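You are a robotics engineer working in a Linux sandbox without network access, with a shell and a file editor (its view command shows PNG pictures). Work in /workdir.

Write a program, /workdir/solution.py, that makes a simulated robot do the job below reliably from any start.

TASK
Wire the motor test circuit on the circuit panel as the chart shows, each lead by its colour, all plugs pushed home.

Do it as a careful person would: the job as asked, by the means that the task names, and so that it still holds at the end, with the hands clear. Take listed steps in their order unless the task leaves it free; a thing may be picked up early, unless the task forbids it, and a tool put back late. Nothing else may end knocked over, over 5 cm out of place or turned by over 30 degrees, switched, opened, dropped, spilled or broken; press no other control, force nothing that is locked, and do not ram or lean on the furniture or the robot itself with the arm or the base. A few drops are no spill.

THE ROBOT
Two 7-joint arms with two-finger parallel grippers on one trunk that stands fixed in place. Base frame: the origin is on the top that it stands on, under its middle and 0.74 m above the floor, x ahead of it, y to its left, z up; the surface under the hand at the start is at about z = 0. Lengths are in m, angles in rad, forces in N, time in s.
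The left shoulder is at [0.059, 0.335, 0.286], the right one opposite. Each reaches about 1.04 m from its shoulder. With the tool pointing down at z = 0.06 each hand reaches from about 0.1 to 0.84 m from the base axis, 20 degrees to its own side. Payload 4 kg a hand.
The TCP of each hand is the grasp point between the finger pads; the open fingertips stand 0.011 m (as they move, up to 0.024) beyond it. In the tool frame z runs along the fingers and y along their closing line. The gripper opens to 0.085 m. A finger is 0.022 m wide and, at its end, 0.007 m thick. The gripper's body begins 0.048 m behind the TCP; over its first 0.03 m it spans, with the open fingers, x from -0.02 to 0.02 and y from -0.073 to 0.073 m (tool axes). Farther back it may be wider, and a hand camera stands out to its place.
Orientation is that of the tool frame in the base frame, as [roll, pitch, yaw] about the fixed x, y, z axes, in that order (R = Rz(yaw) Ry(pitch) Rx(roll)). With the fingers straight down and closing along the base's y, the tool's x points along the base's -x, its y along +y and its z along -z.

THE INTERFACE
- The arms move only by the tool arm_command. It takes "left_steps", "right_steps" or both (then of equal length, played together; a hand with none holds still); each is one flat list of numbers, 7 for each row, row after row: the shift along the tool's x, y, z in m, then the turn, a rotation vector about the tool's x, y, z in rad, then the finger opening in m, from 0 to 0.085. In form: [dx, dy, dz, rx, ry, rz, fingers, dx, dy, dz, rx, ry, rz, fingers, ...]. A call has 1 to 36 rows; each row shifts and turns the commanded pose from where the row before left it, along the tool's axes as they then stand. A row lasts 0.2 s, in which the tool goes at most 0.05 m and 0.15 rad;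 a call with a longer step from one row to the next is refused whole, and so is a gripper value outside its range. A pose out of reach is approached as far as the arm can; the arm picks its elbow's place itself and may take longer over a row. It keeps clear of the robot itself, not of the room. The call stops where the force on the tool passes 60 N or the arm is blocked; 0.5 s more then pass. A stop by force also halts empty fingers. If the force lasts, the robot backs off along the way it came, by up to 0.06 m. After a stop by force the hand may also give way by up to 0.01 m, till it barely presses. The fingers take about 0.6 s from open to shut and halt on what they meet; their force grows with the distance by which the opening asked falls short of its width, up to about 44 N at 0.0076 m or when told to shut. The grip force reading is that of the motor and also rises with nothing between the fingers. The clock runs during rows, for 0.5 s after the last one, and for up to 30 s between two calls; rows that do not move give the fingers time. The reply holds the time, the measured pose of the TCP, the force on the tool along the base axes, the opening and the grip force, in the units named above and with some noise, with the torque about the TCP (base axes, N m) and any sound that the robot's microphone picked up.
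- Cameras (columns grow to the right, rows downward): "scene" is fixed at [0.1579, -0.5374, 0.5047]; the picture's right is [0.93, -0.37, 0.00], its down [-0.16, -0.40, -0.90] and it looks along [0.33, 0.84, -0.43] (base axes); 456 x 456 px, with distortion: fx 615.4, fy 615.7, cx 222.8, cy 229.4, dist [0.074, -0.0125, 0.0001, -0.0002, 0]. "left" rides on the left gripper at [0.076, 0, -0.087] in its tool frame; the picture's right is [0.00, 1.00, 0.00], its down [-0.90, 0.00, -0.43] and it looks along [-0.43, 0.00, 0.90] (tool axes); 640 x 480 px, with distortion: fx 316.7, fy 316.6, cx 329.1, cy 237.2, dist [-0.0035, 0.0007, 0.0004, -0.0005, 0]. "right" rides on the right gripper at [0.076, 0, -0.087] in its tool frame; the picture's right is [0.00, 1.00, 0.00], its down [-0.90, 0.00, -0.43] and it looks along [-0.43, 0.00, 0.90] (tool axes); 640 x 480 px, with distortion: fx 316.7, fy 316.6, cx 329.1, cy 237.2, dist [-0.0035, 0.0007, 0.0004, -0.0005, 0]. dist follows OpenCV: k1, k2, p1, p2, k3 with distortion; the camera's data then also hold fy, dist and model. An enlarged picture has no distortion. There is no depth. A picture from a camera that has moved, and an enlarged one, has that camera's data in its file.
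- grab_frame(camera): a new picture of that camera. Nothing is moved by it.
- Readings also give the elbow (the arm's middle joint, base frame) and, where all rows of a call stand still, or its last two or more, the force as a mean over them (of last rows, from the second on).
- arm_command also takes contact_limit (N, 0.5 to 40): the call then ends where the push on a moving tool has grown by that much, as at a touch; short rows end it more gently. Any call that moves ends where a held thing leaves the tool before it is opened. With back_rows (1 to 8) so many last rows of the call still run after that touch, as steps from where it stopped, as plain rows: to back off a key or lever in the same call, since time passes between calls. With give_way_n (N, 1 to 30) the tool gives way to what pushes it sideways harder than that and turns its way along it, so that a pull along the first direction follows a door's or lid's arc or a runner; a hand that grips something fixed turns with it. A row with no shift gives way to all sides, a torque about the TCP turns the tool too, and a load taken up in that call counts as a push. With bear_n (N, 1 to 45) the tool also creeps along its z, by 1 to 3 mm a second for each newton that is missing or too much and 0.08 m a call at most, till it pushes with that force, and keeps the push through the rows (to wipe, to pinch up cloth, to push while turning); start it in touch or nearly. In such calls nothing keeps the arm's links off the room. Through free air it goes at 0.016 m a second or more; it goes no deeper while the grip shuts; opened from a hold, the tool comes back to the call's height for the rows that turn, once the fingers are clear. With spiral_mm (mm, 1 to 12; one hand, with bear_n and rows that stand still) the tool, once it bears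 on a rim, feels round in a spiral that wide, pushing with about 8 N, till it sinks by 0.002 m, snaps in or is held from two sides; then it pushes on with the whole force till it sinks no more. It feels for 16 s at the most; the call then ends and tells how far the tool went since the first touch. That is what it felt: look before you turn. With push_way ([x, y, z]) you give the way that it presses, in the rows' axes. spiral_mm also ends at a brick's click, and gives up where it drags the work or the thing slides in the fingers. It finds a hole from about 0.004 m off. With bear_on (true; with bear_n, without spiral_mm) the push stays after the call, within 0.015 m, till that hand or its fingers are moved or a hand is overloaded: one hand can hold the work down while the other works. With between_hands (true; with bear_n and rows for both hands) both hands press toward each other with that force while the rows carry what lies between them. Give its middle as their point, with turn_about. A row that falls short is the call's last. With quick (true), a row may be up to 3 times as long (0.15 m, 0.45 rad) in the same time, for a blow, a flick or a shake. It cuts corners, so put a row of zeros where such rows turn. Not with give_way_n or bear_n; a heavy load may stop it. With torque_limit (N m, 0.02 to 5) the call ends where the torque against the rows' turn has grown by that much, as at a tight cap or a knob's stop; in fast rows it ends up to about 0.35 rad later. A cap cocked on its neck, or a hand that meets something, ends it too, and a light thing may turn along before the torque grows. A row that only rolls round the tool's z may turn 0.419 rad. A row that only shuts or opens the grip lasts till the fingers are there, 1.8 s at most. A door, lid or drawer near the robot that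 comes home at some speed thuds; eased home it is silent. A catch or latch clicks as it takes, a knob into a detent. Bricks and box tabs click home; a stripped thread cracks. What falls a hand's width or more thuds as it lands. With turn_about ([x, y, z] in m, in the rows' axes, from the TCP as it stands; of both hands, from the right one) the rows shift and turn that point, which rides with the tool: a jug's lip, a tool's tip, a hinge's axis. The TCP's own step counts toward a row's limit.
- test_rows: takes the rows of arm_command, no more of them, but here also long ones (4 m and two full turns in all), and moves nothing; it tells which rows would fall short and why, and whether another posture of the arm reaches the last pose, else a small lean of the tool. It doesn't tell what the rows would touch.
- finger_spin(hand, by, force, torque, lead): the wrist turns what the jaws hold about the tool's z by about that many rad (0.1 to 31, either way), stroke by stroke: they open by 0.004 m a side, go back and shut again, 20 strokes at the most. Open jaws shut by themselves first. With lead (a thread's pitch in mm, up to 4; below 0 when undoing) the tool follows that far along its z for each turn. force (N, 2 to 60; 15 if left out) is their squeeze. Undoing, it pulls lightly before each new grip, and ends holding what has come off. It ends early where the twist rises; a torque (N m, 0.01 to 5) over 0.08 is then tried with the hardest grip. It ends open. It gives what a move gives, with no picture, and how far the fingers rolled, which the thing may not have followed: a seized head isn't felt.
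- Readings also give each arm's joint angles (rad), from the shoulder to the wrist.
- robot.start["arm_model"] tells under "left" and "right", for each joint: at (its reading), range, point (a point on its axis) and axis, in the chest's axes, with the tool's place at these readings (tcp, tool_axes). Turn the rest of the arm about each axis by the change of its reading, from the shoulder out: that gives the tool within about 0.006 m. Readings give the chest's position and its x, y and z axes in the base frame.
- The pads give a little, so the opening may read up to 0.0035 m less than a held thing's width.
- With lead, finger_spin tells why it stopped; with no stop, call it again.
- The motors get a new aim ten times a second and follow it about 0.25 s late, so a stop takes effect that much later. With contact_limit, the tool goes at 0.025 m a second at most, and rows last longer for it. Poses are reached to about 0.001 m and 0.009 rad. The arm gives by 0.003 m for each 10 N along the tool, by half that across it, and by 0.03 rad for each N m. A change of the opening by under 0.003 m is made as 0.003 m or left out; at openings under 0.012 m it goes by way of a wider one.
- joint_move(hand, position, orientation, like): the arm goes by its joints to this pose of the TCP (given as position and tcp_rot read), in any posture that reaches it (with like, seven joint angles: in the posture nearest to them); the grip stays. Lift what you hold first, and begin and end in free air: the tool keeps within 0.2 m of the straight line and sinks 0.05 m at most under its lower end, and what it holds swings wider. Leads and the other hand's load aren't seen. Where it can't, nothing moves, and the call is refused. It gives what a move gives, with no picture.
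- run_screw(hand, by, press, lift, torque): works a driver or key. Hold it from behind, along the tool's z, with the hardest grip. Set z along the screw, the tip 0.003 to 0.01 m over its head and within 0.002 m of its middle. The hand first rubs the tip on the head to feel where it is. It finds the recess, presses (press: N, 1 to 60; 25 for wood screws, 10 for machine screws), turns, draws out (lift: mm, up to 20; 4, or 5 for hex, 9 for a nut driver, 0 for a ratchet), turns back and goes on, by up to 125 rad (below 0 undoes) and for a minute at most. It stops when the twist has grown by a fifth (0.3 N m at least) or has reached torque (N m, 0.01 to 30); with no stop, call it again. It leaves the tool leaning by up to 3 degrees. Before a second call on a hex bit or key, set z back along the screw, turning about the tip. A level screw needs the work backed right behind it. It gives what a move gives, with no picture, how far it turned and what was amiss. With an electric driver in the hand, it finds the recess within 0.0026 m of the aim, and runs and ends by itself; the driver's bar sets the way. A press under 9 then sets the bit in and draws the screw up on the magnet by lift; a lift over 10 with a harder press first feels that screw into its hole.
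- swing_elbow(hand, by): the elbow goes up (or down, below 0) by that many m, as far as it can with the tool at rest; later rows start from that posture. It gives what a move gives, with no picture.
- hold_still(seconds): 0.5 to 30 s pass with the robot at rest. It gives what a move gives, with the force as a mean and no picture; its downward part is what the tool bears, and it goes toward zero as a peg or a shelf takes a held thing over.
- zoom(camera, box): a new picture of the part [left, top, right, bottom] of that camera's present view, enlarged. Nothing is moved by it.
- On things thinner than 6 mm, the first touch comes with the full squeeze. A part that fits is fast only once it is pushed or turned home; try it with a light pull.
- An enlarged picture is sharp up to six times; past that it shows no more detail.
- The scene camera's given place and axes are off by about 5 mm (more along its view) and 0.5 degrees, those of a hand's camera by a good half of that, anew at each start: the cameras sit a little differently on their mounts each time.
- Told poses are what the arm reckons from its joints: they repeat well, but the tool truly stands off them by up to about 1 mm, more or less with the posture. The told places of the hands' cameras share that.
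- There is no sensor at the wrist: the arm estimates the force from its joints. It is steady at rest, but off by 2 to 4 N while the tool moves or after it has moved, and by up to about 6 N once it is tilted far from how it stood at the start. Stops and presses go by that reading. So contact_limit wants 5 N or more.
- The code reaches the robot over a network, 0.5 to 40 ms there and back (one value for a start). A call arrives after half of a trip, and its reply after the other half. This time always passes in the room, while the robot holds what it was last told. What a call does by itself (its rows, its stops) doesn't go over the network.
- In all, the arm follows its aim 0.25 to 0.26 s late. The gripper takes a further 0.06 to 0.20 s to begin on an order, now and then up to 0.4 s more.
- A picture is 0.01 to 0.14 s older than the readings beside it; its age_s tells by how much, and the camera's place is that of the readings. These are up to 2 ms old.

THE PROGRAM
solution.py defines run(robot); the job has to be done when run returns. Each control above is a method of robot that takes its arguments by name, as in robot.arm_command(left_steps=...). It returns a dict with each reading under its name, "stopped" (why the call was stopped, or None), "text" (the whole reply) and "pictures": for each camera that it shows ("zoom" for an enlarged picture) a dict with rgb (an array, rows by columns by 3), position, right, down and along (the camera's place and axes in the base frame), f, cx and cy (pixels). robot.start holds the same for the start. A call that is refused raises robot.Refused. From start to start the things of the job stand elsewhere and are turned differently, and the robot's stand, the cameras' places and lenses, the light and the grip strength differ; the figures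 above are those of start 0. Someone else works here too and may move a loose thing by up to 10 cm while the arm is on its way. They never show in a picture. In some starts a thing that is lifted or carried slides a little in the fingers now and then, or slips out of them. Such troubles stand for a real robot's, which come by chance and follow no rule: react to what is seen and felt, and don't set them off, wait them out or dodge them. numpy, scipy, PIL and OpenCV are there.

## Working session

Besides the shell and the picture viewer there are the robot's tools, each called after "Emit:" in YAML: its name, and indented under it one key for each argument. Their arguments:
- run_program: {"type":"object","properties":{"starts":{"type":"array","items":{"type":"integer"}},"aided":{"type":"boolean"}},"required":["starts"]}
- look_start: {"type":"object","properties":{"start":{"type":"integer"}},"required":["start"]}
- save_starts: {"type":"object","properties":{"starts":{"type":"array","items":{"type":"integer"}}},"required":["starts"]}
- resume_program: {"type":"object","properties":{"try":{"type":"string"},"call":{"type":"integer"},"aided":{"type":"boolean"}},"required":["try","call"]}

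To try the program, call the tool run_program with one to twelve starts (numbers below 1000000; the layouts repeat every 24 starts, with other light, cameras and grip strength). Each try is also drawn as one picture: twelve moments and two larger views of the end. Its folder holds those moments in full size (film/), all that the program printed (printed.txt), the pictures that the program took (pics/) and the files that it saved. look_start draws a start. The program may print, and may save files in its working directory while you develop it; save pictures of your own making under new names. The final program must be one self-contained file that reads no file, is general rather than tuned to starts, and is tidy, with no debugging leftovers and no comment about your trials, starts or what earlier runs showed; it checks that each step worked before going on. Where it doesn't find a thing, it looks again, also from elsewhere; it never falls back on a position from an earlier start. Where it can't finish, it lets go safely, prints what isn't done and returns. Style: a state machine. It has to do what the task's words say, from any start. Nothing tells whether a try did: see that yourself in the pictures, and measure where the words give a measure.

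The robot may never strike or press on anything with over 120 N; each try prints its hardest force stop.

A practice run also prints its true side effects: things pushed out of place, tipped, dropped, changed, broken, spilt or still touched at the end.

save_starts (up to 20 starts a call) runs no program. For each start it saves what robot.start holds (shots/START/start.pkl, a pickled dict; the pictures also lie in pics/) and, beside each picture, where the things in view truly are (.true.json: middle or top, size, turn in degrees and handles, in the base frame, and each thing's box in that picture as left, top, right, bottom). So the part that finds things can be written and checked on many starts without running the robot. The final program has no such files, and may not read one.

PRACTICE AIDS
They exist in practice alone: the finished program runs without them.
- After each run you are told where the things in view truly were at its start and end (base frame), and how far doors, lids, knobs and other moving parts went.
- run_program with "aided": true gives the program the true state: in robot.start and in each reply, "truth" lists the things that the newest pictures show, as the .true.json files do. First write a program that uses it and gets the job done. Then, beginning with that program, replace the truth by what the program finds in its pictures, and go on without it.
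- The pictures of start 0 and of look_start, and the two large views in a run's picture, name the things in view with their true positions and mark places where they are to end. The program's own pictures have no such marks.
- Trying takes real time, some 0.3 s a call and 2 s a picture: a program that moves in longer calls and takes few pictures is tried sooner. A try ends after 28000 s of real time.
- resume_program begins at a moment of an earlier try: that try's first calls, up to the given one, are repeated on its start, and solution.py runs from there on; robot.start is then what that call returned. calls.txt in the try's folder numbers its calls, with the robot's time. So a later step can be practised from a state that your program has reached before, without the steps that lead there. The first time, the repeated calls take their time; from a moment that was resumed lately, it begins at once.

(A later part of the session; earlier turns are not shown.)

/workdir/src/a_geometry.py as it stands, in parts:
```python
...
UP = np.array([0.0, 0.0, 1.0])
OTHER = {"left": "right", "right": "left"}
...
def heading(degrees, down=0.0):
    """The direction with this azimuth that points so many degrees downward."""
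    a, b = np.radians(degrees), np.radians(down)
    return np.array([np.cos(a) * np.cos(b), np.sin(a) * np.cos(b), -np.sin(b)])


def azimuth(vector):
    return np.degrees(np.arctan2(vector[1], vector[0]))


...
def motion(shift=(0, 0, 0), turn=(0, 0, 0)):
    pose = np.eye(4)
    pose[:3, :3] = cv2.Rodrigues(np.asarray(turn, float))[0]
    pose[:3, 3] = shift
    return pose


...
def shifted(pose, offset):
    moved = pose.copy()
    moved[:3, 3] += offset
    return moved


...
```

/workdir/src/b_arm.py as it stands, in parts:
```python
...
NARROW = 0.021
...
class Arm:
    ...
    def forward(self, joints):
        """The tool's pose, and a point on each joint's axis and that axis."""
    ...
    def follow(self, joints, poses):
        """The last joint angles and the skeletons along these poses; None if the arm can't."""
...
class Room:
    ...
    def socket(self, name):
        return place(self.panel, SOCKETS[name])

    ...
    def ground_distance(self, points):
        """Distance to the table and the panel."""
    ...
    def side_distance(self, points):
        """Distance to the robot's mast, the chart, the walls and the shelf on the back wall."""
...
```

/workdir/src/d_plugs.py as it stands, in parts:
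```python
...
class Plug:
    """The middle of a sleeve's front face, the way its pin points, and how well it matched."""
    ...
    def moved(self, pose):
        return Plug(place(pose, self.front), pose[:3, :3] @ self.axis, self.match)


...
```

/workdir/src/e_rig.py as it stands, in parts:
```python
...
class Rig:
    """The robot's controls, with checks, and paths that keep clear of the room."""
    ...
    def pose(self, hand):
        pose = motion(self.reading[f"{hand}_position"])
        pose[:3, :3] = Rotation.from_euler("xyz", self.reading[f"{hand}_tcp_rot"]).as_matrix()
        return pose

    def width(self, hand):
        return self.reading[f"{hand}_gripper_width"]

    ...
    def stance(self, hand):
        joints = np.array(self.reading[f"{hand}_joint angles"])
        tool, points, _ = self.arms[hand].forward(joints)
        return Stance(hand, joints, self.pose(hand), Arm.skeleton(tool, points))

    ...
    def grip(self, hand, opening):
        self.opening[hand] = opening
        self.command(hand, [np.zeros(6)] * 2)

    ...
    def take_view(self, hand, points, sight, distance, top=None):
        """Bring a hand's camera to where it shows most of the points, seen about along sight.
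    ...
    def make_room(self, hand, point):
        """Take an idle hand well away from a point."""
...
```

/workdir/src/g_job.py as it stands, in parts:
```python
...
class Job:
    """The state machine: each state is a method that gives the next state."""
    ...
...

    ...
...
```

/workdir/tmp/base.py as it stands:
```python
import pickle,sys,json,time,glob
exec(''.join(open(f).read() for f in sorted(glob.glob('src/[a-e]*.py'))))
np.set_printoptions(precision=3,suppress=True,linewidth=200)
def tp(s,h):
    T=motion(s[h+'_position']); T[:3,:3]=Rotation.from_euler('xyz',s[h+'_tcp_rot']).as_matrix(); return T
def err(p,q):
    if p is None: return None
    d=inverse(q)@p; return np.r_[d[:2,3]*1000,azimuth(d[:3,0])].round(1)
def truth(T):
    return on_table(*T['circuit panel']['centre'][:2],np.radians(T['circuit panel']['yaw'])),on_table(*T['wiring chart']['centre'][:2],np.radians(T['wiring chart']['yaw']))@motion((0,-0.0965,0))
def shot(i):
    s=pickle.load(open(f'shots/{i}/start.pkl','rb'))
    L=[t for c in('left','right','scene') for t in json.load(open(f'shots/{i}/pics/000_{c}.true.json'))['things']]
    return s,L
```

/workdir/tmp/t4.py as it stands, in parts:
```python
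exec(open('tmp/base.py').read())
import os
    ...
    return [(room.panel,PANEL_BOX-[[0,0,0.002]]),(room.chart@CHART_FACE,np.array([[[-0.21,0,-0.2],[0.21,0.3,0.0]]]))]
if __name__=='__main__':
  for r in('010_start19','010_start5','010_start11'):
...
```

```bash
        state, troubles, ready = self.survey, 0, False
        while state:
            try:
                state = state()
                ready = ready or state == self.watch
            except Trouble as trouble:
                troubles += 1
                print(f"{state.__name__}: {trouble}")
                if troubles > self.MOST_TROUBLES:
                    break
                state = self.recover if ready else state
        self.finish()

    # ------------------------------------------------------------ what is known

    @property
    def standing(self):
        return [Plug(self.room.socket(name), -UP) for name in self.seated]

    def other_plugs(self, plug=None):
        return self.standing + [each for plugs in self.loose.values() for each in plugs if each is not plug]

    def open_sockets(self, colour):
        return sorted((name for name in self.wiring[colour] if name not in self.seated),
                      key=lambda name: SOCKETS[name][0])

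    def leash(self, colour):
        """The top of a lead's seated plug and how far the other plug may go from it."""
        for name in self.wiring[colour]:
            if name in self.seated:
                return self.room.socket(name) + PLUG_BODY * UP, LEASH
        return None

    @property
    def socket_points(self):
        return place(self.room.panel, SOCKET_POINTS)

    def check_hold(self):
        if not 0.004 < self.rig.width(self.holder) < 0.0155:
            raise Trouble(f"the {self.holder} hand does not hold the {self.errand.colour} plug")

    # ------------------------------------------------------------ getting to know the room

    def survey(self):
        """Find the walls, the panel and the chart, roughly."""
        rig, room = self.rig, self.room
        for hand in OTHER:
            rig.grip(hand, NARROW)
        starts = {hand: rig.pose(hand) for hand in OTHER}
        for shift in ((0, 0, 0), (-0.07, 0, 0), (0, -0.1, 0), (-0.07, -0.1, 0), (0, 0.08, 0), (0.04, -0.2, 0)):
            for hand in OTHER:
                if room.panel is not None and room.chart is not None and len(room.walls) == 2:
                    return self.calibrate
                if any(shift):
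                    found = rig.route(rig.stance(hand), shifted(starts[hand], shift), rig.stance(OTHER[hand]))
                    if not found or hand == "left" and shift[1] > 0:
                        continue
                    rig.move(hand, found[0])
                view = rig.look(hand)
                if hand == "left":
                    self.find_walls(view)
                if hand == "right" or any(shift):
                    room.panel = search_panel(view) if room.panel is None else room.panel
                    room.chart = search_chart(view) if room.chart is None else room.chart
        raise Trouble("the walls, the panel and the chart were not all found")

    def find_walls(self, view):
        walls = self.room.walls
        if "left" not in walls:
            if not (wall := find_wall(view, np.arange(86, 94.1, 0.5), (view.eye[1] + 0.05, 1.0), (-0.62, -0.1))):
                return
            walls["left"] = wall
        normal, offset = walls["left"]
        if "back" not in walls:
            if wall := find_wall(view, [azimuth(normal) - 90], (0.55, 0.95), (offset - 0.35, offset - 0.02)):
                walls["back"] = wall

    def calibrate(self):
        """Measure how the cameras sit on the hands, from several views of the sockets."""
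        rig, room, sightings = self.rig, self.room, []
        for hand, tops in (("right", (180, 90, 0)), ("left", (90, 0, -90))):
            if np.linalg.norm(rig.pose(OTHER[hand])[:2, 3] - room.panel[:2, 3]) < 0.3:
                rig.make_room(OTHER[hand], room.panel[:3, 3])
            for top in tops:
                if rig.take_view(hand, self.socket_points, -UP, 0.27, heading(top)):
                    view = rig.look(hand, self.socket_points, 0.03)
                    pose = search_panel(view, room.panel)
                    pose = search_panel(rig.look(hand)) if pose is None else pose
                    if pose is not None:
                        if gap(pose, room.panel)[0] > 0.02:
                            sightings.clear()
                        room.panel = pose
                        sightings.append((hand, view, panel_collars(view, pose)))
            rig.raise_elbow(hand)
        counts = [sum(np.isfinite(pixels).sum() // 2 for each, _, pixels in sightings if each == hand)
                  for hand in OTHER]
        if min(counts) < 14:
            raise Trouble("too few sockets were seen")
        mounts, panel, miss = calibrate(sightings, room.panel)
        if miss > 0.6:
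            raise Trouble("the views of the panel disagree")
        rig.mount, room.panel = mounts, panel
        return self.read

    def read(self):
        """Read from the chart which lead joins which sockets."""
        rig, room = self.rig, self.room
        for hand, turn, down in (("left", -15, 45), ("right", 10, 45), ("right", 20, 30), ("left", -25, 30)):
            dots = place(room.chart @ CHART_FACE, DOT_POINTS)
            corners = place(room.chart @ CHART_FACE, grid((-0.2, 0.2), (0.01, 0.25)).reshape(-1, 3))
            sight = heading(azimuth(room.chart[:3, 1]) + turn, down)
            if not rig.take_view(hand, np.vstack([dots, dots, corners]), sight, 0.34):
                rig.make_room(hand, dots.mean(0))
                continue
            view = rig.look(hand, corners, 0.02)
            chart = search_chart(view)
            if chart is not None:
                room.chart, self.wiring = chart, read_chart(view, chart)
            if self.wiring:
                print("chart:", "; ".join(f"{colour} {a} to {b}" for colour, (a, b) in self.wiring.items()))
                return self.watch
            rig.make_room(hand, dots.mean(0))
        raise Trouble("the chart could not be read")

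    # ------------------------------------------------------------ choosing a plug

    def zones(self):
        """Patches of the table to look over, the likeliest first."""
        x, y = self.room.panel[:2, 3]
        beside = (y + PANEL_HALF[0] + self.room.walls["left"][1]) / 2 - 0.03
        patch = grid(np.linspace(-1, 1, 5), np.linspace(-1, 1, 5)).reshape(-1, 3)
        for middle, half in (((0.34, beside, 0), 0.17), ((x, y + 0.08, FACE), 0.14), ((0.22, beside, 0), 0.12),
                             ((0.5, beside, 0), 0.12), ((x, y - 0.1, FACE), 0.15), ((0.34, beside, 0), 0.1)):
            points = middle + half * patch
            yield points[(self.room.side_distance(points) > 0.02) & (self.room.ground_distance(points) > -MM)]

    def look_over(self, points):
        """Views of these points from both hands."""
        rig = self.rig
        sights = {"right": heading(75, 48), "left": heading(-60, 80)}
        for hand in OTHER:
            rig.raise_elbow(hand)
        stuck = [hand for hand in OTHER if not rig.take_view(hand, points, sights[hand], 0.38)]
        for hand in stuck:
            rig.take_view(hand, points, sights[hand], 0.34)
        return [rig.look(hand, points, 0.05) for hand in OTHER]

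    def watch(self):
        """Find the loose plugs and choose the next one."""
        if len(self.seated) == 2 * len(self.wiring):
            return self.inspect
        started = [colour for colour in self.wiring if len(self.open_sockets(colour)) == 1]
        for round_, points in enumerate(itertools.chain(self.zones(), self.zones())):
            self.views = self.look_over(points)
            self.loose = {colour: find_plugs(self.views, colour, self.room, self.standing)[:count]
                          for colour in self.wiring if (count := len(self.open_sockets(colour)))}
            self.errand = self.choose(started if started and round_ < 3 else list(self.loose))
            if self.errand:
                return self.pick
        raise Trouble("no plug was found that a hand can take")

    def crowding(self, colour, plug):
        """How much of other leads lies on and beside a plug's sleeve."""
        aside = unit(np.cross(plug.axis, UP))
        points = plug.at(np.arange(-0.016, 0.03, 0.002))[:, None] + np.outer(np.arange(-7, 8) * 0.002, aside)
        return sum(self.views[0].sample(self.views[0].tint(other), points).mean()
                   for other in COLOURS if other != colour)

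    def choose(self, colours):
        """An errand for one of these leads: straight to a socket if that can be done, else to a better place."""
        def cost(colour, plug):
            return (np.linalg.norm(plug.middle - self.room.panel[:3, 3]) + 2 * self.crowding(colour, plug)
                    - 0.3 * plug.match + 0.15 * len(self.failures_near(plug)))

        plugs = sorted(((colour, plug) for colour in colours for plug in self.loose[colour]),
                       key=lambda pair: cost(*pair))
        for direct, margin in ((True, MM), (False, MM), (True, -0.008), (False, -0.008)):
            for colour, plug in plugs:
                socket = self.open_sockets(colour)[0]
                if pinch := self.find_pinch(colour, socket, plug, direct, margin):
                    return Errand(colour, socket, plug, pinch, direct)
        return None

    def failures_near(self, plug):
        return [pinch for each, pinch in self.failed if np.linalg.norm(each.middle - plug.middle) < 0.015]

    def find_pinch(self, colour, socket, plug, direct, margin):
        rig, failed, tries = self.rig, self.failures_near(plug), {hand: 0 for hand in OTHER}
        if direct and sum(pinch.bite == BITE for pinch in failed) >= 2:
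            return None
        for pinch in pinches(plug, direct):
            if pinch in failed or tries[pinch.hand] >= 8 or (grip := pinch.pose(plug, self.room)) is None:
                continue
            if plug_clearance([grip, grip @ motion(-0.012 * UP)], self.other_plugs(plug)) < margin:
                continue
            if found := self.planner.reach_down(rig.stance(pinch.hand), grip, None):
                tries[pinch.hand] += 1
                held, taker = between_jaws(plug.moved(inverse(grip))), rig.stance(OTHER[pinch.hand])
                if not direct or self.planner.meeting(found[1], held, taker, socket, self.standing,
                                                      self.leash(colour)):
                    return pinch
        return None

    # ------------------------------------------------------------ moving a plug

    def pick(self):
        """Take the chosen plug and lift it."""
        rig, room, errand = self.rig, self.room, self.errand
        hand, other = errand.pinch.hand, OTHER[errand.pinch.hand]
        self.failed.append((errand.plug, errand.pinch))
        grip = errand.pinch.pose(errand.plug, room)
        if not (found := self.planner.reach_down(rig.stance(hand), grip, rig.stance(other))):
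            rig.make_room(other, errand.plug.front)
            if not (found := self.planner.reach_down(rig.stance(hand), grip, rig.stance(other))):
                raise Trouble("the way to the plug is not free")
        rig.move(hand, found[0])

        close = rig.look(hand, errand.plug.ends, 0.02)
        plugs = find_plugs([close, *self.views], errand.colour, room, self.standing, errand.plug)
        plug = min(plugs, key=lambda each: np.linalg.norm(each.front - errand.plug.front), default=None)
        if (plug is None or np.linalg.norm(plug.middle - errand.plug.middle) > 0.015
                or angle_between(plug.axis, errand.plug.axis) > 25):
            raise Trouble(f"the {errand.colour} plug is not where it was seen")
        if (grip := errand.pinch.pose(plug, room)) is None:
            raise Trouble("the fingers have no room beside the plug")
        near = grip @ motion(-0.016 * UP)
        if not rig.trace(rig.stance(hand), chain(rig.pose(hand), near, grip), rig.stance(other)):
            raise Trouble("the plug is out of reach")
        rig.line(hand, near, 0.02)
        if rig.play(hand, sweep(rig.pose(hand), grip, 0.004), contact_limit=8):
            rig.line(hand, rig.pose(hand) @ motion(-1.5 * MM * UP))
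        self.holder, self.held = hand, between_jaws(plug.moved(inverse(rig.pose(hand))))
        if self.held.at(min(errand.pinch.bite, 0.011))[2] > FINGERTIP + MM:
            raise Trouble("the fingers landed on something")
        rig.grip(hand, 0)
        self.check_hold()
        rig.move(hand, chain(rig.pose(hand), grip @ HOVER, raised(grip @ HOVER), pace=0.02))
        self.check_hold()
        self.failed.pop()
        return self.hand_over if errand.direct else self.lay_down

    def measure_held(self, first):
        """Where the held plug is, trusting the first hand's camera most."""
        rig = self.rig
        expected = self.held.moved(rig.pose(self.holder))
        views = [rig.look(hand, expected.ends, 0.012) for hand in (first, OTHER[first])]
        plug = refit_plug(views, self.errand.colour, expected)
        if plug is None:
            raise Trouble(f"the {self.errand.colour} plug is not seen in the fingers")
        self.held = between_jaws(plug.moved(inverse(rig.pose(self.holder))))
        return plug

    def hand_over(self):
        """Pass the plug to the other hand, which takes it from behind."""
        rig, errand, giver, taker = self.rig, self.errand, self.holder, OTHER[self.holder]
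        self.failed.append((errand.plug, errand.pinch))
        for attempt in range(3):
            meeting = self.planner.meeting(rig.stance(giver), self.held, rig.stance(taker), errand.socket,
                                           self.standing, self.leash(errand.colour))
            if not meeting:
                rig.make_room(taker, rig.pose(giver)[:3, 3])
                continue
            rig.move(giver, meeting.path)
            self.check_hold()
            rig.go(taker, rig.pose(giver) @ meeting.takeover.pose(self.held) @ APPROACH)
            plug = self.measure_held(taker)
            if (grip := meeting.takeover.pose(self.held)) is None:
                continue
            grip = shifted(rig.pose(giver) @ grip, plug.front - place(rig.pose(giver), self.held.front))
            path = chain(rig.pose(taker), grip @ APPROACH, grip @ motion((0.004, 0, -0.012)), pace=0.02)
            if rig.trace(rig.stance(taker), path + [grip], rig.stance(giver)):
                break
        else:
            raise Trouble("the hands cannot meet")
        rig.move(taker, path)
        rig.line(taker, grip, 0.004, contact_limit=9)
        rig.trim(taker, grip)
        held = between_jaws(plug.moved(inverse(rig.pose(taker))))
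        rig.grip(taker, 0)
        if not 0.007 < rig.width(taker) < 0.0135:
            raise Trouble(f"the {taker} hand missed the plug")
        self.holder, self.held = taker, held
        rig.grip(giver, NARROW)
        rig.line(giver, rig.pose(giver) @ HOVER, 0.02)
        self.check_hold()
        self.failed.pop()
        return self.insert

    def relocate_panel(self, hand):
        """Follow the panel, should it have moved."""
        rig, room = self.rig, self.room
        pose = locate_panel(rig.look(hand, self.socket_points, 0.02), room.panel)
        if pose is not None:
            room.panel = pose
        return pose is not None

    def insert(self):
        """Carry the plug over its socket, push it home and let it go."""
        rig, planner, errand, hand = self.rig, self.planner, self.errand, self.holder
        for attempt in range(3):
            found = planner.insertion(rig.stance(hand), self.held, errand.socket, self.standing,
                                      rig.stance(OTHER[hand]), self.leash(errand.colour))
            if not found:
                rig.make_room(OTHER[hand], self.room.socket(errand.socket))
                continue
            path, camera = found
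            rig.move(hand, path)
            self.check_hold()
            socket, pose = self.room.socket(errand.socket), rig.pose(hand)
            side = pose[:3, 1] * np.sign(pose[:3, 1] @ (socket - rig.pose(OTHER[hand])[:3, 3]))
            watched = np.vstack([self.held.moved(pose).at(np.linspace(-PIN, 0.005, 4)), socket + 0.01 * UP])
            rig.take_view(OTHER[hand], watched, heading(azimuth(side), 35), 0.25)
            self.relocate_panel(hand) or self.relocate_panel(OTHER[hand])
            if np.linalg.norm(self.room.socket(errand.socket) - socket) > 0.01:
                continue
            self.measure_held(hand)
            if self.push_home(camera):
                break
            rig.line(hand, planner.upright(self.held, errand.socket, 0.075, camera), 0.015)
        else:
            raise Trouble(f"the {errand.colour} plug did not go into {errand.socket}")
        self.seated[errand.socket] = errand.colour
        self.release()
        print(f"{errand.colour} plug is in {errand.socket}")
        return self.watch

    def push_home(self, camera):
        """Feel the held plug into its socket and press it down; tells whether it went home."""
        rig, hand = self.rig, self.holder
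        above, inside = (self.planner.upright(self.held, self.errand.socket, PIN + height, camera)
                         for height in (0.006, -0.005))
        rig.line(hand, above, 0.015)
        rig.trim(hand, above)
        rig.play(hand, sweep(rig.pose(hand), inside, 0.003), contact_limit=7)
        if place(rig.pose(hand), self.held.front)[2] > FACE + PIN + 0.003:
            return False
        for options in ({"bear_n": 25, "spiral_mm": 3}, {"bear_n": 35}):
            rig.command(hand, [np.zeros(6)] * 4, push_way=self.held.axis.tolist(), **options)
            self.check_hold()
            left = place(rig.pose(hand), self.held.front)[2] - FACE
            if left < (0.003 if "snap" in rig.reading["text"] else MM):
                return True
            if left > PIN - 0.003:
                break
        return False

    def release(self):
        """Open the holding hand and draw it back, away from the cord."""
        rig, hand = self.rig, self.holder
        rig.grip(hand, NARROW)
        self.holder = self.held = None
        pose = rig.pose(hand)
        path = chain(pose, pose @ motion((0.004, 0, -0.03)), raised(pose @ motion((0.02, 0, -0.08))), pace=0.02)
        if rig.trace(rig.stance(hand), path, rig.stance(OTHER[hand])):
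            rig.move(hand, path)
        rig.back_off(hand)

    def lay_down(self):
        """Put the held plug down at a place where it is easy to take."""
        rig, errand, hand = self.rig, self.errand, self.holder
        for attempt in range(2):
            found = self.planner.laying(rig.stance(hand), self.held, self.other_plugs(errand.plug),
                                        self.leash(errand.colour), [plug for plug, _ in self.failed])
            if found:
                rig.move(hand, found[0])
                rig.play(hand, sweep(rig.pose(hand), found[1], 0.004), contact_limit=7)
                break
            rig.make_room(OTHER[hand], rig.pose(hand)[:3, 3])
        self.release()
        return self.watch

    def recover(self):
        """Free the hands after a step has failed."""
        rig = self.rig
        for hand in sorted(OTHER, key=lambda each: each == self.holder):
            if hand != self.holder or rig.opening[hand] or rig.width(hand) < 0.004:
                rig.grip(hand, NARROW)
                self.holder = None if hand == self.holder else self.holder
            rig.back_off(hand)
        return self.lay_down if self.holder else self.watch

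    # ------------------------------------------------------------ the end

    def inspect(self):
        return None

    def finish(self):
        missing = [f"{colour} in {name}" for colour in self.wiring or () for name in self.open_sockets(colour)]
        print("not done:" if missing else "done", ", ".join(missing))


def run(robot):
    Job(robot).run()
E
python - <<'E'
s=open('/workdir/src/d_plugs.py').read()
s=s.replace('''def find_plugs(views, colour, room, known=()):
    """The loose plugs of a colour, the best match first; known ones are left out."""
    found = []
    for view in views:
        for pixel in blobs(view, colour):
''','''def find_plugs(views, colour, room, known=(), near=None):
    """The loose plugs of a colour, the best match first; known ones are left out.

    With near, a plug, only those are looked for that the first view shows close to it.
    """
    found = []
    for view in views[:1] if near else views:
        for pixel in blobs(view, colour):
            if near and np.linalg.norm(view.at_height(pixel, near.middle[2]) - near.middle) > 0.025:
                continue
''')
open('/workdir/src/d_plugs.py','w').write(s)
E
cat > dev.py <<'E'


# ---- development only
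import time as _time, pickle as _pickle
np.set_printoptions(precision=3, suppress=True, linewidth=200)
_truth = {}
def _true_plug(job, colour, plug):
    T = [t for t in _truth.get('t') or [] if t['name'] == colour + ' plug']
    if not T: return ''
    t = min(T, key=lambda t: np.linalg.norm(plug.at(0.0095) - t['centre']))
    return 'err %s tilt %.0f/%s' % (((plug.at(0.0095) - t['centre']) * 1000).round(1), np.degrees(np.arcsin(abs(plug.axis[2]))), t.get('tilt'))
class _Spy:
    def __init__(s, robot): s.r = robot; s.n = 0; s.start = robot.start; s.Refused = robot.Refused
    def __getattr__(s, k):
        f = getattr(s.r, k)
        def g(**kw):
            s.n += 1; r = f(**kw)
            if r.get('truth') is not None: _truth['t'] = r['truth']
            if r.get('stopped') or 'heard' in r.get('text', '') or 'bear_n' in kw:
                t = r['text']; _log('  #%d %s: %s %s' % (s.n, k, (r.get('stopped') or '')[:60], [l[:70] for l in t.split('\n') if 'heard' in l or 'since' in l]))
            return r
        return g
_lines = []
def _log(*a):
    _lines.append(' '.join(str(x) for x in a)); open('log.txt', 'a').write(_lines[-1] + '\n')
_print = print
def print(*a):
    _log('>>', *a)
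    if not str(a[0]).startswith('chart') and ' plug is in ' not in str(a[0]): _print(*a)
def _wrap(name):
    f = getattr(Job, name)
    def g(self, *a):
        rig = self.rig; t0 = _time.process_time()
        _log('%s #%d t=%.0f' % (name.upper(), rig.robot.n, rig.reading['t']))
        _pickle.dump({k: v for k, v in self.__dict__.items() if k not in ('rig', 'planner', 'views')} | dict(mount=rig.mount, opening=rig.opening, state=name, reading={k: v for k, v in rig.reading.items() if k != 'pictures'}) if 0 else _state(self, name), open('state_%d.pkl' % rig.robot.n, 'wb'))
        try: return f(self, *a)
        finally:
            if name == 'watch' and self.errand:
                e = self.errand; _log('  ', e.colour, e.socket, e.plug.front, 'az %.0f el %.0f m %.2f' % (azimuth(e.plug.axis), np.degrees(np.arcsin(e.plug.axis[2])), e.plug.match), tuple(e.pinch.__dict__.values()), e.direct, {c[0]: len(p) for c, p in self.loose.items()})
            if _time.process_time() - t0 > 6: _log('   cpu %.0f' % (_time.process_time() - t0))
    g.__name__ = name; setattr(Job, name, g)
def _flat(x):
    if isinstance(x, (Plug, Pinch, Errand, Room)): return ('@', type(x).__name__, {k: _flat(v) for k, v in x.__dict__.items()})
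    if isinstance(x, dict): return {k: _flat(v) for k, v in x.items()}
    if isinstance(x, list): return [_flat(v) for v in x]
    if isinstance(x, tuple): return tuple(_flat(v) for v in x)
    return x
def _unflat(x):
    if isinstance(x, tuple) and len(x) == 3 and isinstance(x[0], str) and x[0] == '@': return globals()[x[1]](**{k: _unflat(v) for k, v in x[2].items()})
    if isinstance(x, dict): return {k: _unflat(v) for k, v in x.items()}
    if isinstance(x, list): return [_unflat(v) for v in x]
    if isinstance(x, tuple): return tuple(_unflat(v) for v in x)
    return x
def _state(job, name):
    rig = job.rig
    return _flat(dict(job={k: v for k, v in job.__dict__.items() if k not in ('rig', 'planner', 'views')}, mount=rig.mount, opening=rig.opening, state=name, n=rig.robot.n, model=rig.robot.start['arm_model'], reading={k: v for k, v in rig.reading.items() if k not in ('pictures', 'truth')}))
for _n in 'survey calibrate read watch pick hand_over insert lay_down recover inspect'.split(): _wrap(_n)
def _after(cls, name, say):
    f = getattr(cls, name) if cls else globals()[name]
    def g(*a, **k):
        r = f(*a, **k); say(r, *a); return r
    setattr(cls, name, g) if cls else globals().__setitem__(name, g)
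_mh = Job.measure_held
def _measure(self, first):
    b = self.held; p = _mh(self, first); h = self.held
    _log('   held', (h.front * 1000).round(1)[::2], 'ang %.0f' % np.degrees(np.arctan2(h.axis[0], h.axis[2])), 'moved', ((h.front - b.front) * 1000).round(1)[::2], '%.0f' % angle_between(h.axis, b.axis), 'm %.2f' % p.match, 'w %.1f' % (self.rig.width(self.holder) * 1000), _true_plug(self, self.errand.colour, p)); return p
Job.measure_held = _measure
_after(None, 'calibrate', lambda r, *a: _log('   cal rms %.2f' % r[2], [int(np.isfinite(p).sum() // 2) for _, _, p in a[0]]))
_after(Job, 'push_home', lambda r, s, c: _log('   home', r, 'cam %.0f' % c, ((place(s.rig.pose(s.holder), s.held.front) - s.room.socket(s.errand.socket)) * 1000).round(1), 'F', s.rig.force(s.holder)))
_after(Rig, 'take_view', lambda r, s, h, *a: r or _log('   no view', h))
_after(Rig, 'make_room', lambda r, s, h, *a: _log('   make room', h))
_after(Planner, 'meeting', lambda r, s, g, *a: r and g.pose[2, 3] > 0 and s.rig.opening[g.hand] == 0 and _log('   meet', r.path[-1][:3, 3], tuple(r.takeover.__dict__.values())))
_look = Rig.look
def _look2(self, hand, *a):
    v = _look(self, hand, *a)
    _pickle.dump(dict(hand=hand, tool=v.tool, mount=self.mount[hand], screens=v.screens, f=v.focus, cx=v.middle[0], cy=v.middle[1], truth=_truth.get('t')), open('view_%d.pkl' % self.robot.n, 'wb')); return v
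Rig.look = _look2
def run(robot):
    job = Job(_Spy(robot))
    try: job.run()
    finally: _print('t=%.0f calls=%d' % (job.rig.reading['t'], job.rig.robot.n))
E
cat > build.sh <<'E'
#!/bin/bash
# build.sh [dev]
cd /workdir; python - "$@" <<'P'
import glob,sys
s='\n\n\n'.join(open(f).read().strip('\n') for f in sorted(glob.glob('src/*.py')))+'\n'
for extra in sys.argv[1:]: s+=open(extra+'.py').read()
open('solution.py','w').write(s); compile(s,'solution.py','exec'); print(s.count('\n'),'lines')
P
E
chmod +x build.sh; ./build.sh dev; python tmp/t4.py | cut -c1-250 | head -3
```

```text
1806 lines
010_start19 ['w_left'] r:0.50[-0 -0 -0|1 0] 0.49[-0 -1 -0|1 0] y:0.23[2 -2 1|3 -0] g:0.45[2 -1 -1|1 -0] 0.44[3 -1 -1|2 -0] b:0.50[2 -1 0|-179 -0] 0.45[1 -2 -1|-178 -0] 0.4s
010_start19 ['w_left', 'w_right'] r:0.50[-0 -0 -0|1 0] 0.49[-0 -1 -0|1 0] y:0.44[2 -2 2|3 5] g:0.65[1 -0 -0|1 1] 0.64[2 -1 0|1 2] b:0.66[3 0 2|-179 -0] 0.61[3 -1 2|-179 4] 1.1s
010_start19 ['s_left', 'w_left'] r:0.69[0 -1 -0|1 -0] 0.69[0 0 -0|1 -0] y:0.43[1 -1 1|2 1] 0.41[0 -0 1|2 1] g:0.64[2 -1 -1|1 1] 0.64[1 -1 -1|1 0] b:0.69[1 1 -0|-179 -0] 0.64[0 -1 -1|-178 -1] F(0.46 [271 414  46]) F(0.36 [295 426  11]) 1.3s
```

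```bash
cd /workdir; cat > tmp/fake.py <<'E'
import pickle,sys,json,time,glob,copy
exec('\n\n'.join(open(f).read() for f in sorted(glob.glob('src/*.py'))))
np.set_printoptions(precision=3,suppress=True,linewidth=200)
src=open('tmp/base.py').read(); exec(src[src.index('def tp'):])
WALLS={0:(.695,.709),1:(.743,.658),2:(.695,.709),3:(.685,.703),4:(.44,.66),5:(.44,.66),6:(.742,.664),7:(.69,.715),8:(.694,.712),9:(.799,.697),10:(.44,.66),11:(.449,.658),12:(.699,.706),13:(.745,.661),14:(.692,.718),15:(.695,.709),16:(.738,.661),17:(.74,.664),18:(.683,.72),19:(.691,.715),20:(.695,.649),21:(.747,.652),22:(.795,.703),23:(.443,.655)}
class Fake:
    class Refused(Exception): pass
    def __init__(s,start): s.start=start; s.r={k:copy.deepcopy(v) for k,v in start.items() if k!='pictures'}; s.r['stopped']=None; s.r['text']='snap'; s.rig=None; s.rows=0
    def arm_command(s,**kw):
        h='left' if 'left_steps' in kw else 'right'; R=np.reshape(kw[h+'_steps'],(-1,7)); T=tp(s.r,h); P=[]
        if (np.linalg.norm(R[:,:3],axis=1)>0.05).any() or (np.linalg.norm(R[:,3:6],axis=1)>0.15).any(): raise s.Refused('step')
        for r in R: T=T@motion(r[:3],r[3:6]); P.append(T)
        if 'bear_n' in kw: T=shifted(T,-0.011*UP); P.append(T)
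        s.rows+=len(R)+2.5
        f=s.rig.arms[h].follow(np.array(s.r[h+'_joint angles']),P); s.r=dict(s.r); s.r['stopped']=None if f else 'fake: cannot follow'
        if f: s.r[h+'_joint angles']=f[0]; s.r[h+'_position']=T[:3,3]; s.r[h+'_tcp_rot']=Rotation.from_matrix(T[:3,:3]).as_euler('xyz')
        s.r[h+'_gripper_width']=max(R[-1,6],0.011); s.r['t']=s.rows*0.2
        return s.r
    def swing_elbow(s,hand,by):
        arm=s.rig.arms[hand]; q=np.array(s.r[hand+'_joint angles']); T=tp(s.r,hand)
        for _ in range(80):
            tool,p,ax=arm.forward(q); J=np.vstack([np.cross(ax,tool[:3,3]-p).T,ax.T]); n=np.linalg.svd(J)[2][-1]
            d=np.cross(ax[:3],p[3]-p[:3])[:,2]@n[:3]
            if abs(d)<0.003: break
            f=arm.follow(q+0.03*np.sign(d)*n,[T])
            if not f or (f[0]<arm.low+0.07).any() or (f[0]>arm.high-0.07).any(): break
            q=f[0]
        s.r=dict(s.r); s.r[hand+'_joint angles']=q; return s.r
WIRING={'red':['BATTERY +','SWITCH 2'],'yellow':['SWITCH 1','METER +'],'blue':['METER -','MOTOR +'],'green':['MOTOR -','BATTERY -']}
def setup(i):
    s,L=shot(i); f=Fake(s); job=Job(f); f.rig=job.rig
    job.room.panel,job.room.chart=truth({t['name']:t for t in L}); job.room.walls={'left':(heading(90),WALLS[i][0]),'back':(heading(0),WALLS[i][1])}
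    job.wiring=WIRING; plugs={c:[] for c in WIRING}
    for t in L:
        if t['name'].endswith(' plug'):
            a=heading(t['yaw']-90); a=a if a[0]<0 else -a; p=Plug(np.array([*t['centre'][:2],0.0055])+0.0095*a,a); c=t['name'].split()[0]
            if all(np.linalg.norm(p.front-q.front)>0.003 for q in plugs[c]): plugs[c].append(p)
    for h in OTHER: job.rig.grip(h,NARROW)
    return job,plugs
if __name__=='__main__':
  for i in map(int,sys.argv[1:]):
    job,plugs=setup(i); rig=job.rig; rng=np.random.default_rng(i); out=[]; t0=time.process_time()
    Rig.look=lambda *a: None; Job.crowding=lambda *a: 0; Job.relocate_panel=lambda *a: True
    Job.measure_held=lambda s,f: s.held.moved(s.rig.pose(s.holder))
    def find_plugs(v,c,room,known=(),near=None): return list(plugs[c])
    tv=Rig.__dict__.get('_tv') or Rig.take_view; Rig._tv=tv
    def tv2(s,h,*a):
        r=tv(s,h,*a)
        if not r: out.append('noview-'+h[0])
        return r
    Rig.take_view=tv2
    for hand,tops in (("right",(180,90,0)),("left",(90,0,-90))):
        if np.linalg.norm(rig.pose(OTHER[hand])[:2,3]-job.room.panel[:2,3])<0.3: rig.make_room(OTHER[hand],job.room.panel[:3,3])
        for top in tops:
            rig.take_view(hand,job.socket_points,-UP,0.27,heading(top)); out.append('%.0f'%azimuth(rig.pose(hand)[:3,0]))
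    rel=Job.__dict__.get('_rel') or Job.release; Job._rel=rel
    def release(s):
        e=s.errand; p=s.held.moved(rig.pose(s.holder)); plugs[e.colour][:]=[q for q in plugs[e.colour] if q is not e.plug]
        if e.socket not in s.seated:
            a=heading(azimuth(p.axis)); plugs[e.colour].append(Plug(p.front*(1,1,0)+0.0055*UP,a))
        elif len(s.open_sockets(e.colour))==1:
            while 1:
                az=rng.normal(85,20); P=s.room.socket(e.socket)*(1,1,0)+rng.uniform(0.17,0.28)*heading(az)+0.0055*UP
                if s.room.ground_distance(P[None]+0.04*UP)[0]>0.035 and s.room.side_distance(P[None])[0]>0.02: break
            plugs[e.colour][:]=[Plug(P,heading(az+rng.normal(20,35)))]
        rel(s)
    Job.release=release
    P=print; print=lambda *a: None
    state=job.watch; n=0
    while state and n<60:
        n+=1
        try:
            nm=state.__name__; state=state(); e=job.errand
            if nm=='watch' and state==job.pick: p=e.pinch; out.append('%s%s(%s%+d,%d,%d,%d)'%(e.colour[0],'' if e.direct else '*',p.hand[0],p.side,p.lean,p.roll,p.skew))
        except Trouble as t:
            out.append('!%s:%s'%(nm,t)); state=job.recover
            if nm=='watch': break
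    print=P; print(i,len(job.seated),'t=%.0f cpu=%.0f'%(rig.reading['t'],time.process_time()-t0),*out,flush=True)
E
export OMP_NUM_THREADS=1 OPENBLAS_NUM_THREADS=1; (timeout 500 python tmp/fake.py 0 1 2 > tmp/o1 2>&1 & timeout 500 python tmp/fake.py 4 5 11 > tmp/o2 2>&1; wait); cat tmp/o1 tmp/o2 | cut -c1-700
```

```text
0 8 t=436 cpu=30 180 90 0 90 0 -90 g(l+1,10,0,0) g*(l+1,0,0,0) g(l+1,0,0,0) b(l+1,0,0,0) b(l+1,20,8,0) y(l+1,10,0,0) y(l+1,20,8,10) r(l-1,0,0,0) r(l+1,0,0,0)
1 8 t=421 cpu=18 180 90 0 90 0 -90 g(l+1,20,8,0) g(l+1,20,8,-10) r(l-1,10,0,0) r(l+1,0,0,0) b(l+1,0,0,0) b(l+1,20,8,0) y(l-1,0,0,0) y(l-1,20,0,0)
2 8 t=410 cpu=143 180 90 0 90 0 -90 g(l+1,0,0,0) g(l+1,0,0,0) b(l+1,20,0,0) b(r+1,0,0,0) !pick:the way to the plug is not free b(r+1,20,0,0) r(l-1,0,8,0) r(l+1,0,0,0) y(l+1,0,0,0) y(l+1,0,0,0)
4 8 t=448 cpu=103 180 90 0 88 2 -90 b(l-1,0,0,0) b(r+1,0,0,0) g(l+1,0,0,0) g(l+1,10,0,0) y(l+1,20,8,0) y(r+1,0,0,0) noview-r r(l+1,10,0,0) r(l+1,0,0,0)
5 8 t=430 cpu=15 180 90 0 90 0 -90 y(l+1,10,0,0) y(l+1,0,0,0) g(l+1,0,0,0) g(l+1,0,0,0) b(l+1,0,0,0) b(l+1,20,0,0) r(l+1,20,0,0) r(l+1,0,0,0)
11 8 t=494 cpu=105 178 90 0 89 0 -90 g(l+1,0,0,0) g(r-1,20,8,0) !pick:the way to the plug is not free g(r-1,20,8,-10) !pick:the way to the plug is not free g*(l-1,0,0,0) g(l+1,0,0,0) b(l+1,10,0,0) b(r-1,0,0,0) y(l+1,0,0,0) y(l-1,10,0,0) r(l+1,20,-8,0) r(l+1,0,0,0)
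```

Emit:
run_program:
  starts: [0,5]
  aided: true

```text
start 0: the program ran to its end; ended at 1126 s after 639 calls; force stops 0; side effects: cp green a is still touched; picture: runs/012_start0/film.png
truly, at the start (base frame, m): red patch lead middle [0.373, 0.61, 0.002]; red plug middle [0.269, 0.573, 0.006], turned -62.0 degrees; red plug middle [0.285, 0.543, 0.006], turned -62.0 degrees; yellow patch lead middle [0.402, 0.413, 0.002]; yellow plug middle [0.31, 0.442, 0.006], turned -122.0 degrees; yellow plug middle [0.291, 0.414, 0.006], turned -122.0 degrees; blue patch lead middle [0.555, 0.382, 0.002]; blue plug middle [0.446, 0.398, 0.006], turned -90.0 degrees; blue plug middle [0.446, 0.364, 0.006], turned -90.0 degrees; green patch lead middle [0.561, 0.294, 0.002]; green plug middle [0.458, 0.329, 0.006], turned -103.0 degrees; green plug middle [0.45, 0.296, 0.006], turned -103.0 degrees; wiring chart middle [0.597, 0.049, 0.133], turned -92.0 degrees; circuit panel middle [0.293, 0.138, 0.028], turned -86.0 degrees
truly, at the end (base frame, m): red patch lead middle [0.373, 0.61, 0.002]; red plug middle [0.269, 0.573, 0.006], turned -62.0 degrees; red plug middle [0.285, 0.543, 0.006], turned -62.0 degrees; yellow patch lead middle [0.398, 0.427, 0.002]; yellow plug middle [0.331, 0.46, 0.006], turned -160.0 degrees; yellow plug middle [0.293, 0.411, 0.006], turned -115.0 degrees; blue patch lead middle [0.556, 0.383, 0.002]; blue plug middle [0.446, 0.4, 0.006], turned -91.0 degrees; blue plug middle [0.447, 0.366, 0.006], turned -90.0 degrees; green patch lead middle [0.393, 0.252, 0.129]; green plug middle [0.359, 0.348, 0.171], turned 129.0 degrees; green plug middle [0.319, 0.209, 0.05], turned -85.0 degrees; circuit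 panel middle [0.293, 0.138, 0.028], turned -86.0 degrees; wiring chart middle [0.597, 0.049, 0.133], turned -92.0 degrees
hand_over: the green plug is not seen in the fingers
hand_over: the green plug is not seen in the fingers
hand_over: the green plug is not seen in the fingers
hand_over: the green plug is not seen in the fingers
hand_over: the green plug is not seen in the fingers
hand_over: the green plug is not seen in the fingers
pick: the green plug is not where it was seen
hand_over: the green plug is not seen in the fingers
pick: the green plug is not where it was seen
hand_over: the green plug is not seen in the fingers
hand_over: the green plug is not seen in the fingers
hand_over: the green plug is not seen in the fingers
hand_over: the green plug is not seen in the fingers
hand_over: the green plug is not seen in the fingers
pick: the green plug is not where it was seen
hand_over: the green plug is not seen in the fingers
pick: the green plug is not where it was seen
pick: the green plug is not where it was seen
hand_over: the green plug is not seen in the fingers
hand_over: the green plug is not seen in the fingers
hand_over: the green plug is not seen in the fingers
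pick: the fingers have no room beside the plug
hand_over: the green plug is not seen in the fingers
hand_over: the green plug is not seen in the fingers
pick: the plug is out of reach
pick: the plug is out of reach
pick: the fingers landed on something
pick: the plug is out of reach
hand_over: the green plug is not seen in the fingers
pick: the green plug is not where it was seen
hand_over: the green plug is not seen in the fingers
not done: red in BATTERY +, red in SWITCH 2, yellow in SWITCH 1, yellow in METER +, green in MOTOR -, blue in METER -, blue in MOTOR +
t=1126 calls=639

start 5: the program ran to its end; ended at 832 s after 465 calls; force stops 0; side effects: pressed on club shelf with the arm or base; picture: runs/012_start5/film.png
truly, at the start (base frame, m): red patch lead middle [0.347, 0.249, 0.002]; red plug middle [0.262, 0.319, 0.006], turned -118.0 degrees; red plug middle [0.244, 0.291, 0.006], turned -121.0 degrees; yellow patch lead middle [0.321, 0.143, 0.002]; yellow plug middle [0.211, 0.157, 0.006], turned -88.0 degrees; yellow plug middle [0.212, 0.123, 0.006], turned -88.0 degrees; blue patch lead middle [0.381, 0.28, 0.004]; blue plug middle [0.282, 0.234, 0.006], turned -58.0 degrees; blue plug middle [0.301, 0.202, 0.006], turned -53.0 degrees; green patch lead middle [0.56, 0.102, 0.002]; green plug middle [0.449, 0.106, 0.006], turned -84.0 degrees; green plug middle [0.453, 0.072, 0.006], turned -84.0 degrees; circuit panel middle [0.25, -0.1, 0.028], turned -116.0 degrees; wiring chart middle [0.541, -0.267, 0.133], turned -92.0 degrees
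truly, at the end (base frame, m): red patch lead middle [0.341, 0.239, 0.002]; red plug middle [0.262, 0.319, 0.006], turned -122.0 degrees; red plug middle [0.245, 0.288, 0.006], turned -134.0 degrees; yellow patch lead middle [0.234, -0.067, 0.064]; yellow plug middle [0.202, -0.058, 0.05], turned -144.0 degrees; yellow plug middle [0.285, -0.098, 0.053], turned -119.0 degrees; blue patch lead middle [0.385, 0.088, 0.007]; blue plug middle [0.276, 0.115, 0.006], turned 173.0 degrees; blue plug middle [0.416, 0.154, 0.006], turned 173.0 degrees; green patch lead middle [0.418, 0.076, 0.002]; green plug middle [0.469, 0.192, 0.006], turned 173.0 degrees; green plug middle [0.332, 0.166, 0.006], turned -155.0 degrees; circuit panel middle [0.25, -0.099, 0.028], turned -116.0 degrees; wiring chart middle [0.541, -0.267, 0.133], turned -92.0 degrees
pose is now the measured one)
watch: the right hand did not arrive (stopped in row 2 (right hand): the arm was blocked (upper arm on something outside); the commanded pose is now the measured one)
watch: the right hand did not arrive (stopped in row 2 (right hand): the arm was blocked (upper arm on something outside); the commanded pose is now the measured one)
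watch: the right hand did not arrive (stopped in row 2 (right hand): the arm was blocked (upper arm on something outside); the commanded pose is now the measured one)
watch: the right hand did not arrive (stopped in row 2 (right hand): the arm was blocked (upper arm on something outside); the commanded pose is now the measured one)
watch: the right hand did not arrive (stopped in row 2 (right hand): the arm was blocked (upper arm on something outside); the commanded pose is now the measured one)
watch: the right hand did not arrive (stopped in row 2 (right hand): the arm was blocked (upper arm on something outside); the commanded pose is now the measured one)
watch: the right hand did not arrive (stopped in row 2 (right hand): the arm was blocked (upper arm on something outside); the commanded pose is now the measured one)
watch: the right hand did not arrive (stopped in row 3 (right hand): the arm was blocked (upper arm on something outside); the commanded pose is now the measured one)
watch: the right hand did not arrive (stopped in row 2 (right hand): the arm was blocked (upper arm on something outside); the commanded pose is now the measured one)
watch: the right hand did not arrive (stopped in row 2 (right hand): the arm was blocked (upper arm on something outside); the commanded pose is now the measured one)
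watch: the right hand did not arrive (stopped in row 2 (right hand): the arm was blocked (upper arm on something outside); the commanded pose is now the measured one)
watch: the right hand did not arrive (stopped in row 2 (right hand): the arm was blocked (upper arm on something outside); the commanded pose is now the measured one)
watch: the right hand did not arrive (stopped in row 2 (right hand): the arm was blocked (upper arm on something outside); the commanded pose is now the measured one)
watch: the right hand did not arrive (stopped in row 2 (right hand): the arm was blocked (upper arm on something outside); the commanded pose is now the measured one)
not done: red in BATTERY +, red in SWITCH 2, green in BATTERY -, green in MOTOR -, blue in METER -, blue in MOTOR +
t=832 calls=465
```

```bash
cd /workdir; head -32 runs/012_start0/log.txt | cut -c1-200; echo; grep -v "did not arrive" runs/012_start5/log.txt | head -75 | cut -c1-190; ls runs/012_start5/pics | grep png | head -30 | tr '\n' ' '
```

```text
SURVEY #0 t=0
CALIBRATE #4 t=3
   make room right
   cal rms 0.45 [12, 12, 12, 12, 11, 10]
READ #18 t=32
   make room left
   make room right
>> chart: red BATTERY + to SWITCH 2; yellow SWITCH 1 to METER +; green BATTERY - to MOTOR -; blue METER - to MOTOR +
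   cpu 6
WATCH #26 t=54
   green BATTERY - [0.441 0.299 0.004] az 168 el 4 m 0.58 ('left', 1, 0, 0, 0, 0.007) True {'r': 2, 'y': 2, 'g': 2, 'b': 2}
   cpu 28
PICK #32 t=74
HAND_OVER #38 t=112
   meet [0.364 0.405 0.187] (0, 10)
   held [-7.3 18.7] ang 82 moved [-3.7 -2.1] 8 m 0.39 w 10.8 err [-2.6 -3.5  5.5] tilt 33/62
   cpu 25
INSERT #48 t=151
   held [ 0.8 40.7] ang 11 moved [-1.5  5.4] 2 m 0.56 w 10.8 err [-0.6 -1.9  1.1] tilt 88/5
  #57 arm_command: stopped in row 4 (right hand): it sank and bears again, or i ['the right tool went since the first touch: [-0.0021, 0.0001, -0.0113]', 'heard: snap']
   home True cam 184 [0.6 0.9 0.8] F [-1.  -2.5  1.9]
>> green plug is in BATTERY -
WATCH #59 t=170
   green MOTOR - [0.444 0.343 0.005] az 75 el 0 m 0.53 ('left', 1, 0, 0, 0, 0.007) True {'r': 2, 'y': 2, 'g': 1, 'b': 2}
PICK #64 t=180
HAND_OVER #70 t=192
   meet [0.36  0.365 0.186] (0, 20)
>> hand_over: the green plug is not seen in the fingers
RECOVER #74 t=196
LAY_DOWN #77 t=200
  #79 arm_command: stopped in row 6 (left hand): the force on the tool changed  []
WATCH #81 t=209

SURVEY #0 t=0
CALIBRATE #4 t=3
   make room right
   cal rms 0.10 [10, 10, 10, 10, 10, 10]
READ #19 t=38
   make room left
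>> chart: red BATTERY + to SWITCH 2; yellow SWITCH 1 to METER +; green BATTERY - to MOTOR -; blue METER - to MOTOR +
WATCH #24 t=52
   yellow SWITCH 1 [0.204 0.122 0.005] az -177 el 2 m 0.57 ('left', 1, 10, 0, 0, 0.007) True {'r': 2, 'y': 2, 'g': 2, 'b': 2}
PICK #29 t=68
HAND_OVER #36 t=87
   meet [0.36  0.113 0.191] (0, 20)
   held [-3.2 21.7] ang 77 moved [ 0.3 -0.9] 4 m 0.48 w 11.2 err [-0.1 -0.   0. ] tilt 29/64
   meet [0.36  0.116 0.188] (0, 10)
   held [-3.4 21.9] ang 77 moved [-0.3  0.2] 1 m 0.50 w 10.8 err [ 0.5 -0.2 -0.1] tilt 39/53
INSERT #51 t=110
   held [ 4.2 37.9] ang 10 moved [ 1.6 -0.2] 0 m 0.56 w 10.8 err [-1.2  0.7  1. ] tilt 90/3
  #60 arm_command: stopped in row 4 (right hand): it sank and bears again, or i ['the right tool went since the first touch: [-0.0003, 0.001, -0.0087]']
  #61 arm_command:  []
   home True cam 155 [-0.2  0.4 -1.2] F [-1.9 -2.4 27.9]
RECOVER #63 t=130
WATCH #65 t=132
   yellow METER + [0.194 0.072 0.009] az 135 el -47 m 0.45 ('right', 1, 20, 0, 0, 0.007) True {'r': 2, 'y': 1, 'g': 2, 'b': 2}
   cpu 9
PICK #70 t=140
   make room left
>> pick: the way to the plug is not free
RECOVER #71 t=151
WATCH #73 t=153
   yellow METER + [0.193 0.072 0.009] az 135 el -47 m 0.46 ('right', -1, 20, 0, 0, 0.007) True {'r': 2, 'y': 1, 'g': 2, 'b': 2}
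PICK #77 t=157
   make room left
>> pick: the way to the plug is not free
RECOVER #78 t=161
WATCH #80 t=163
   yellow METER + [0.195 0.071 0.011] az 145 el -55 m 0.39 ('right', 1, 20, 0, 0, 0.022) False {'r': 2, 'y': 1, 'g': 2, 'b': 2}
PICK #85 t=168
LAY_DOWN #91 t=182
WATCH #95 t=192
   yellow METER + [0.358 0.127 0.006] az 75 el -0 m 0.56 ('left', 1, 0, 0, 0, 0.007) True {'r': 2, 'y': 1, 'g': 2, 'b': 2}
PICK #99 t=195
   make room right
>> pick: the fingers have no room beside the plug
RECOVER #102 t=204
WATCH #105 t=207
   yellow METER + [0.357 0.127 0.006] az 75 el -0 m 0.55 ('left', 1, 10, 0, 0, 0.007) True {'r': 2, 'y': 1, 'g': 2, 'b': 2}
PICK #110 t=214
   make room right
HAND_OVER #117 t=229
   meet [0.36  0.074 0.189] (0, 20)
   held [-5.5 20.4] ang 77 moved [-0.8 -0.8] 3 m 0.50 w 10.8 err [-0.  -0.8  0.8] tilt 29/65
   meet [0.36  0.118 0.186] (0, 10)
   held [-5.3 19.6] ang 81 moved [ 0.2 -0.7] 4 m 0.48 w 10.8 err [ 0.3 -0.6  0.8] tilt 35/57
   meet [0.36  0.119 0.184] (0, 20)
   held [-5.3 19.6] ang 82 moved [-0.  -0.1] 1 m 0.50 w 10.8 err [ 0.8 -0.5  0.7] tilt 39/53
INSERT #134 t=248
   held [ 4.8 35.9] ang 23 moved [ 0.6 -0.1] 3 m 0.47 w 10.8 err [-0.   0.2  0.1] tilt 86/3
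  #143 arm_command: stopped in row 4 (right hand): it sank and bears again, or i ['the right tool went since the first touch: [0.0008, -0.0002, -0.0115]', 'heard: snap']
   home True cam -25 [-0.3  0.1  0.5] F [0.5 0.1 2. ]
>> yellow plug is in METER +
WATCH #145 t=266
   green BATTERY - [0.445 0.072 0.006] az -173 el 1 m 0.57 ('left', 1, 10, 0, 0, 0.007) True {'r': 2, 'g': 2, 'b': 2}
   cpu 18
PICK #150 t=276
HAND_OVER #157 t=310
   meet [0.36  0.153 0.189] (0, 20)
>> hand_over: the green plug is not seen in the fingers
RECOVER #162 t=321
LAY_DOWN #165 t=326
WATCH #169 t=334
   blue METER - [0.293 0.196 0.005] az -142 el -0 m 0.64 ('left', 1, 0, 0, 0, 0.007) True {'r': 2, 'g': 2, 'b': 2}
PICK #173 t=339
HAND_OVER #180 t=357
   meet [0.36  0.116 0.187] (0, 20)
>> hand_over: the blue plug is not seen in the fingers
000_left.png 000_right.png 000_scene.png 003_zoom.png 004_zoom.png 007_zoom.png 009_zoom.png 012_zoom.png 017_zoom.png 020_zoom.png 022_zoom.png 026_zoom.png 031_zoom.png 037_zoom.png 038_zoom.png 042_zoom.png 052_zoom.png 053_zoom.png 057_zoom.png 058_zoom.png 069_zoom.png 070_zoom.png 071_zoom.png 087_zoom.png 088_zoom.png 095_zoom.png 096_zoom.png 104_zoom.png 105_zoom.png 108_zoom.png 
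```

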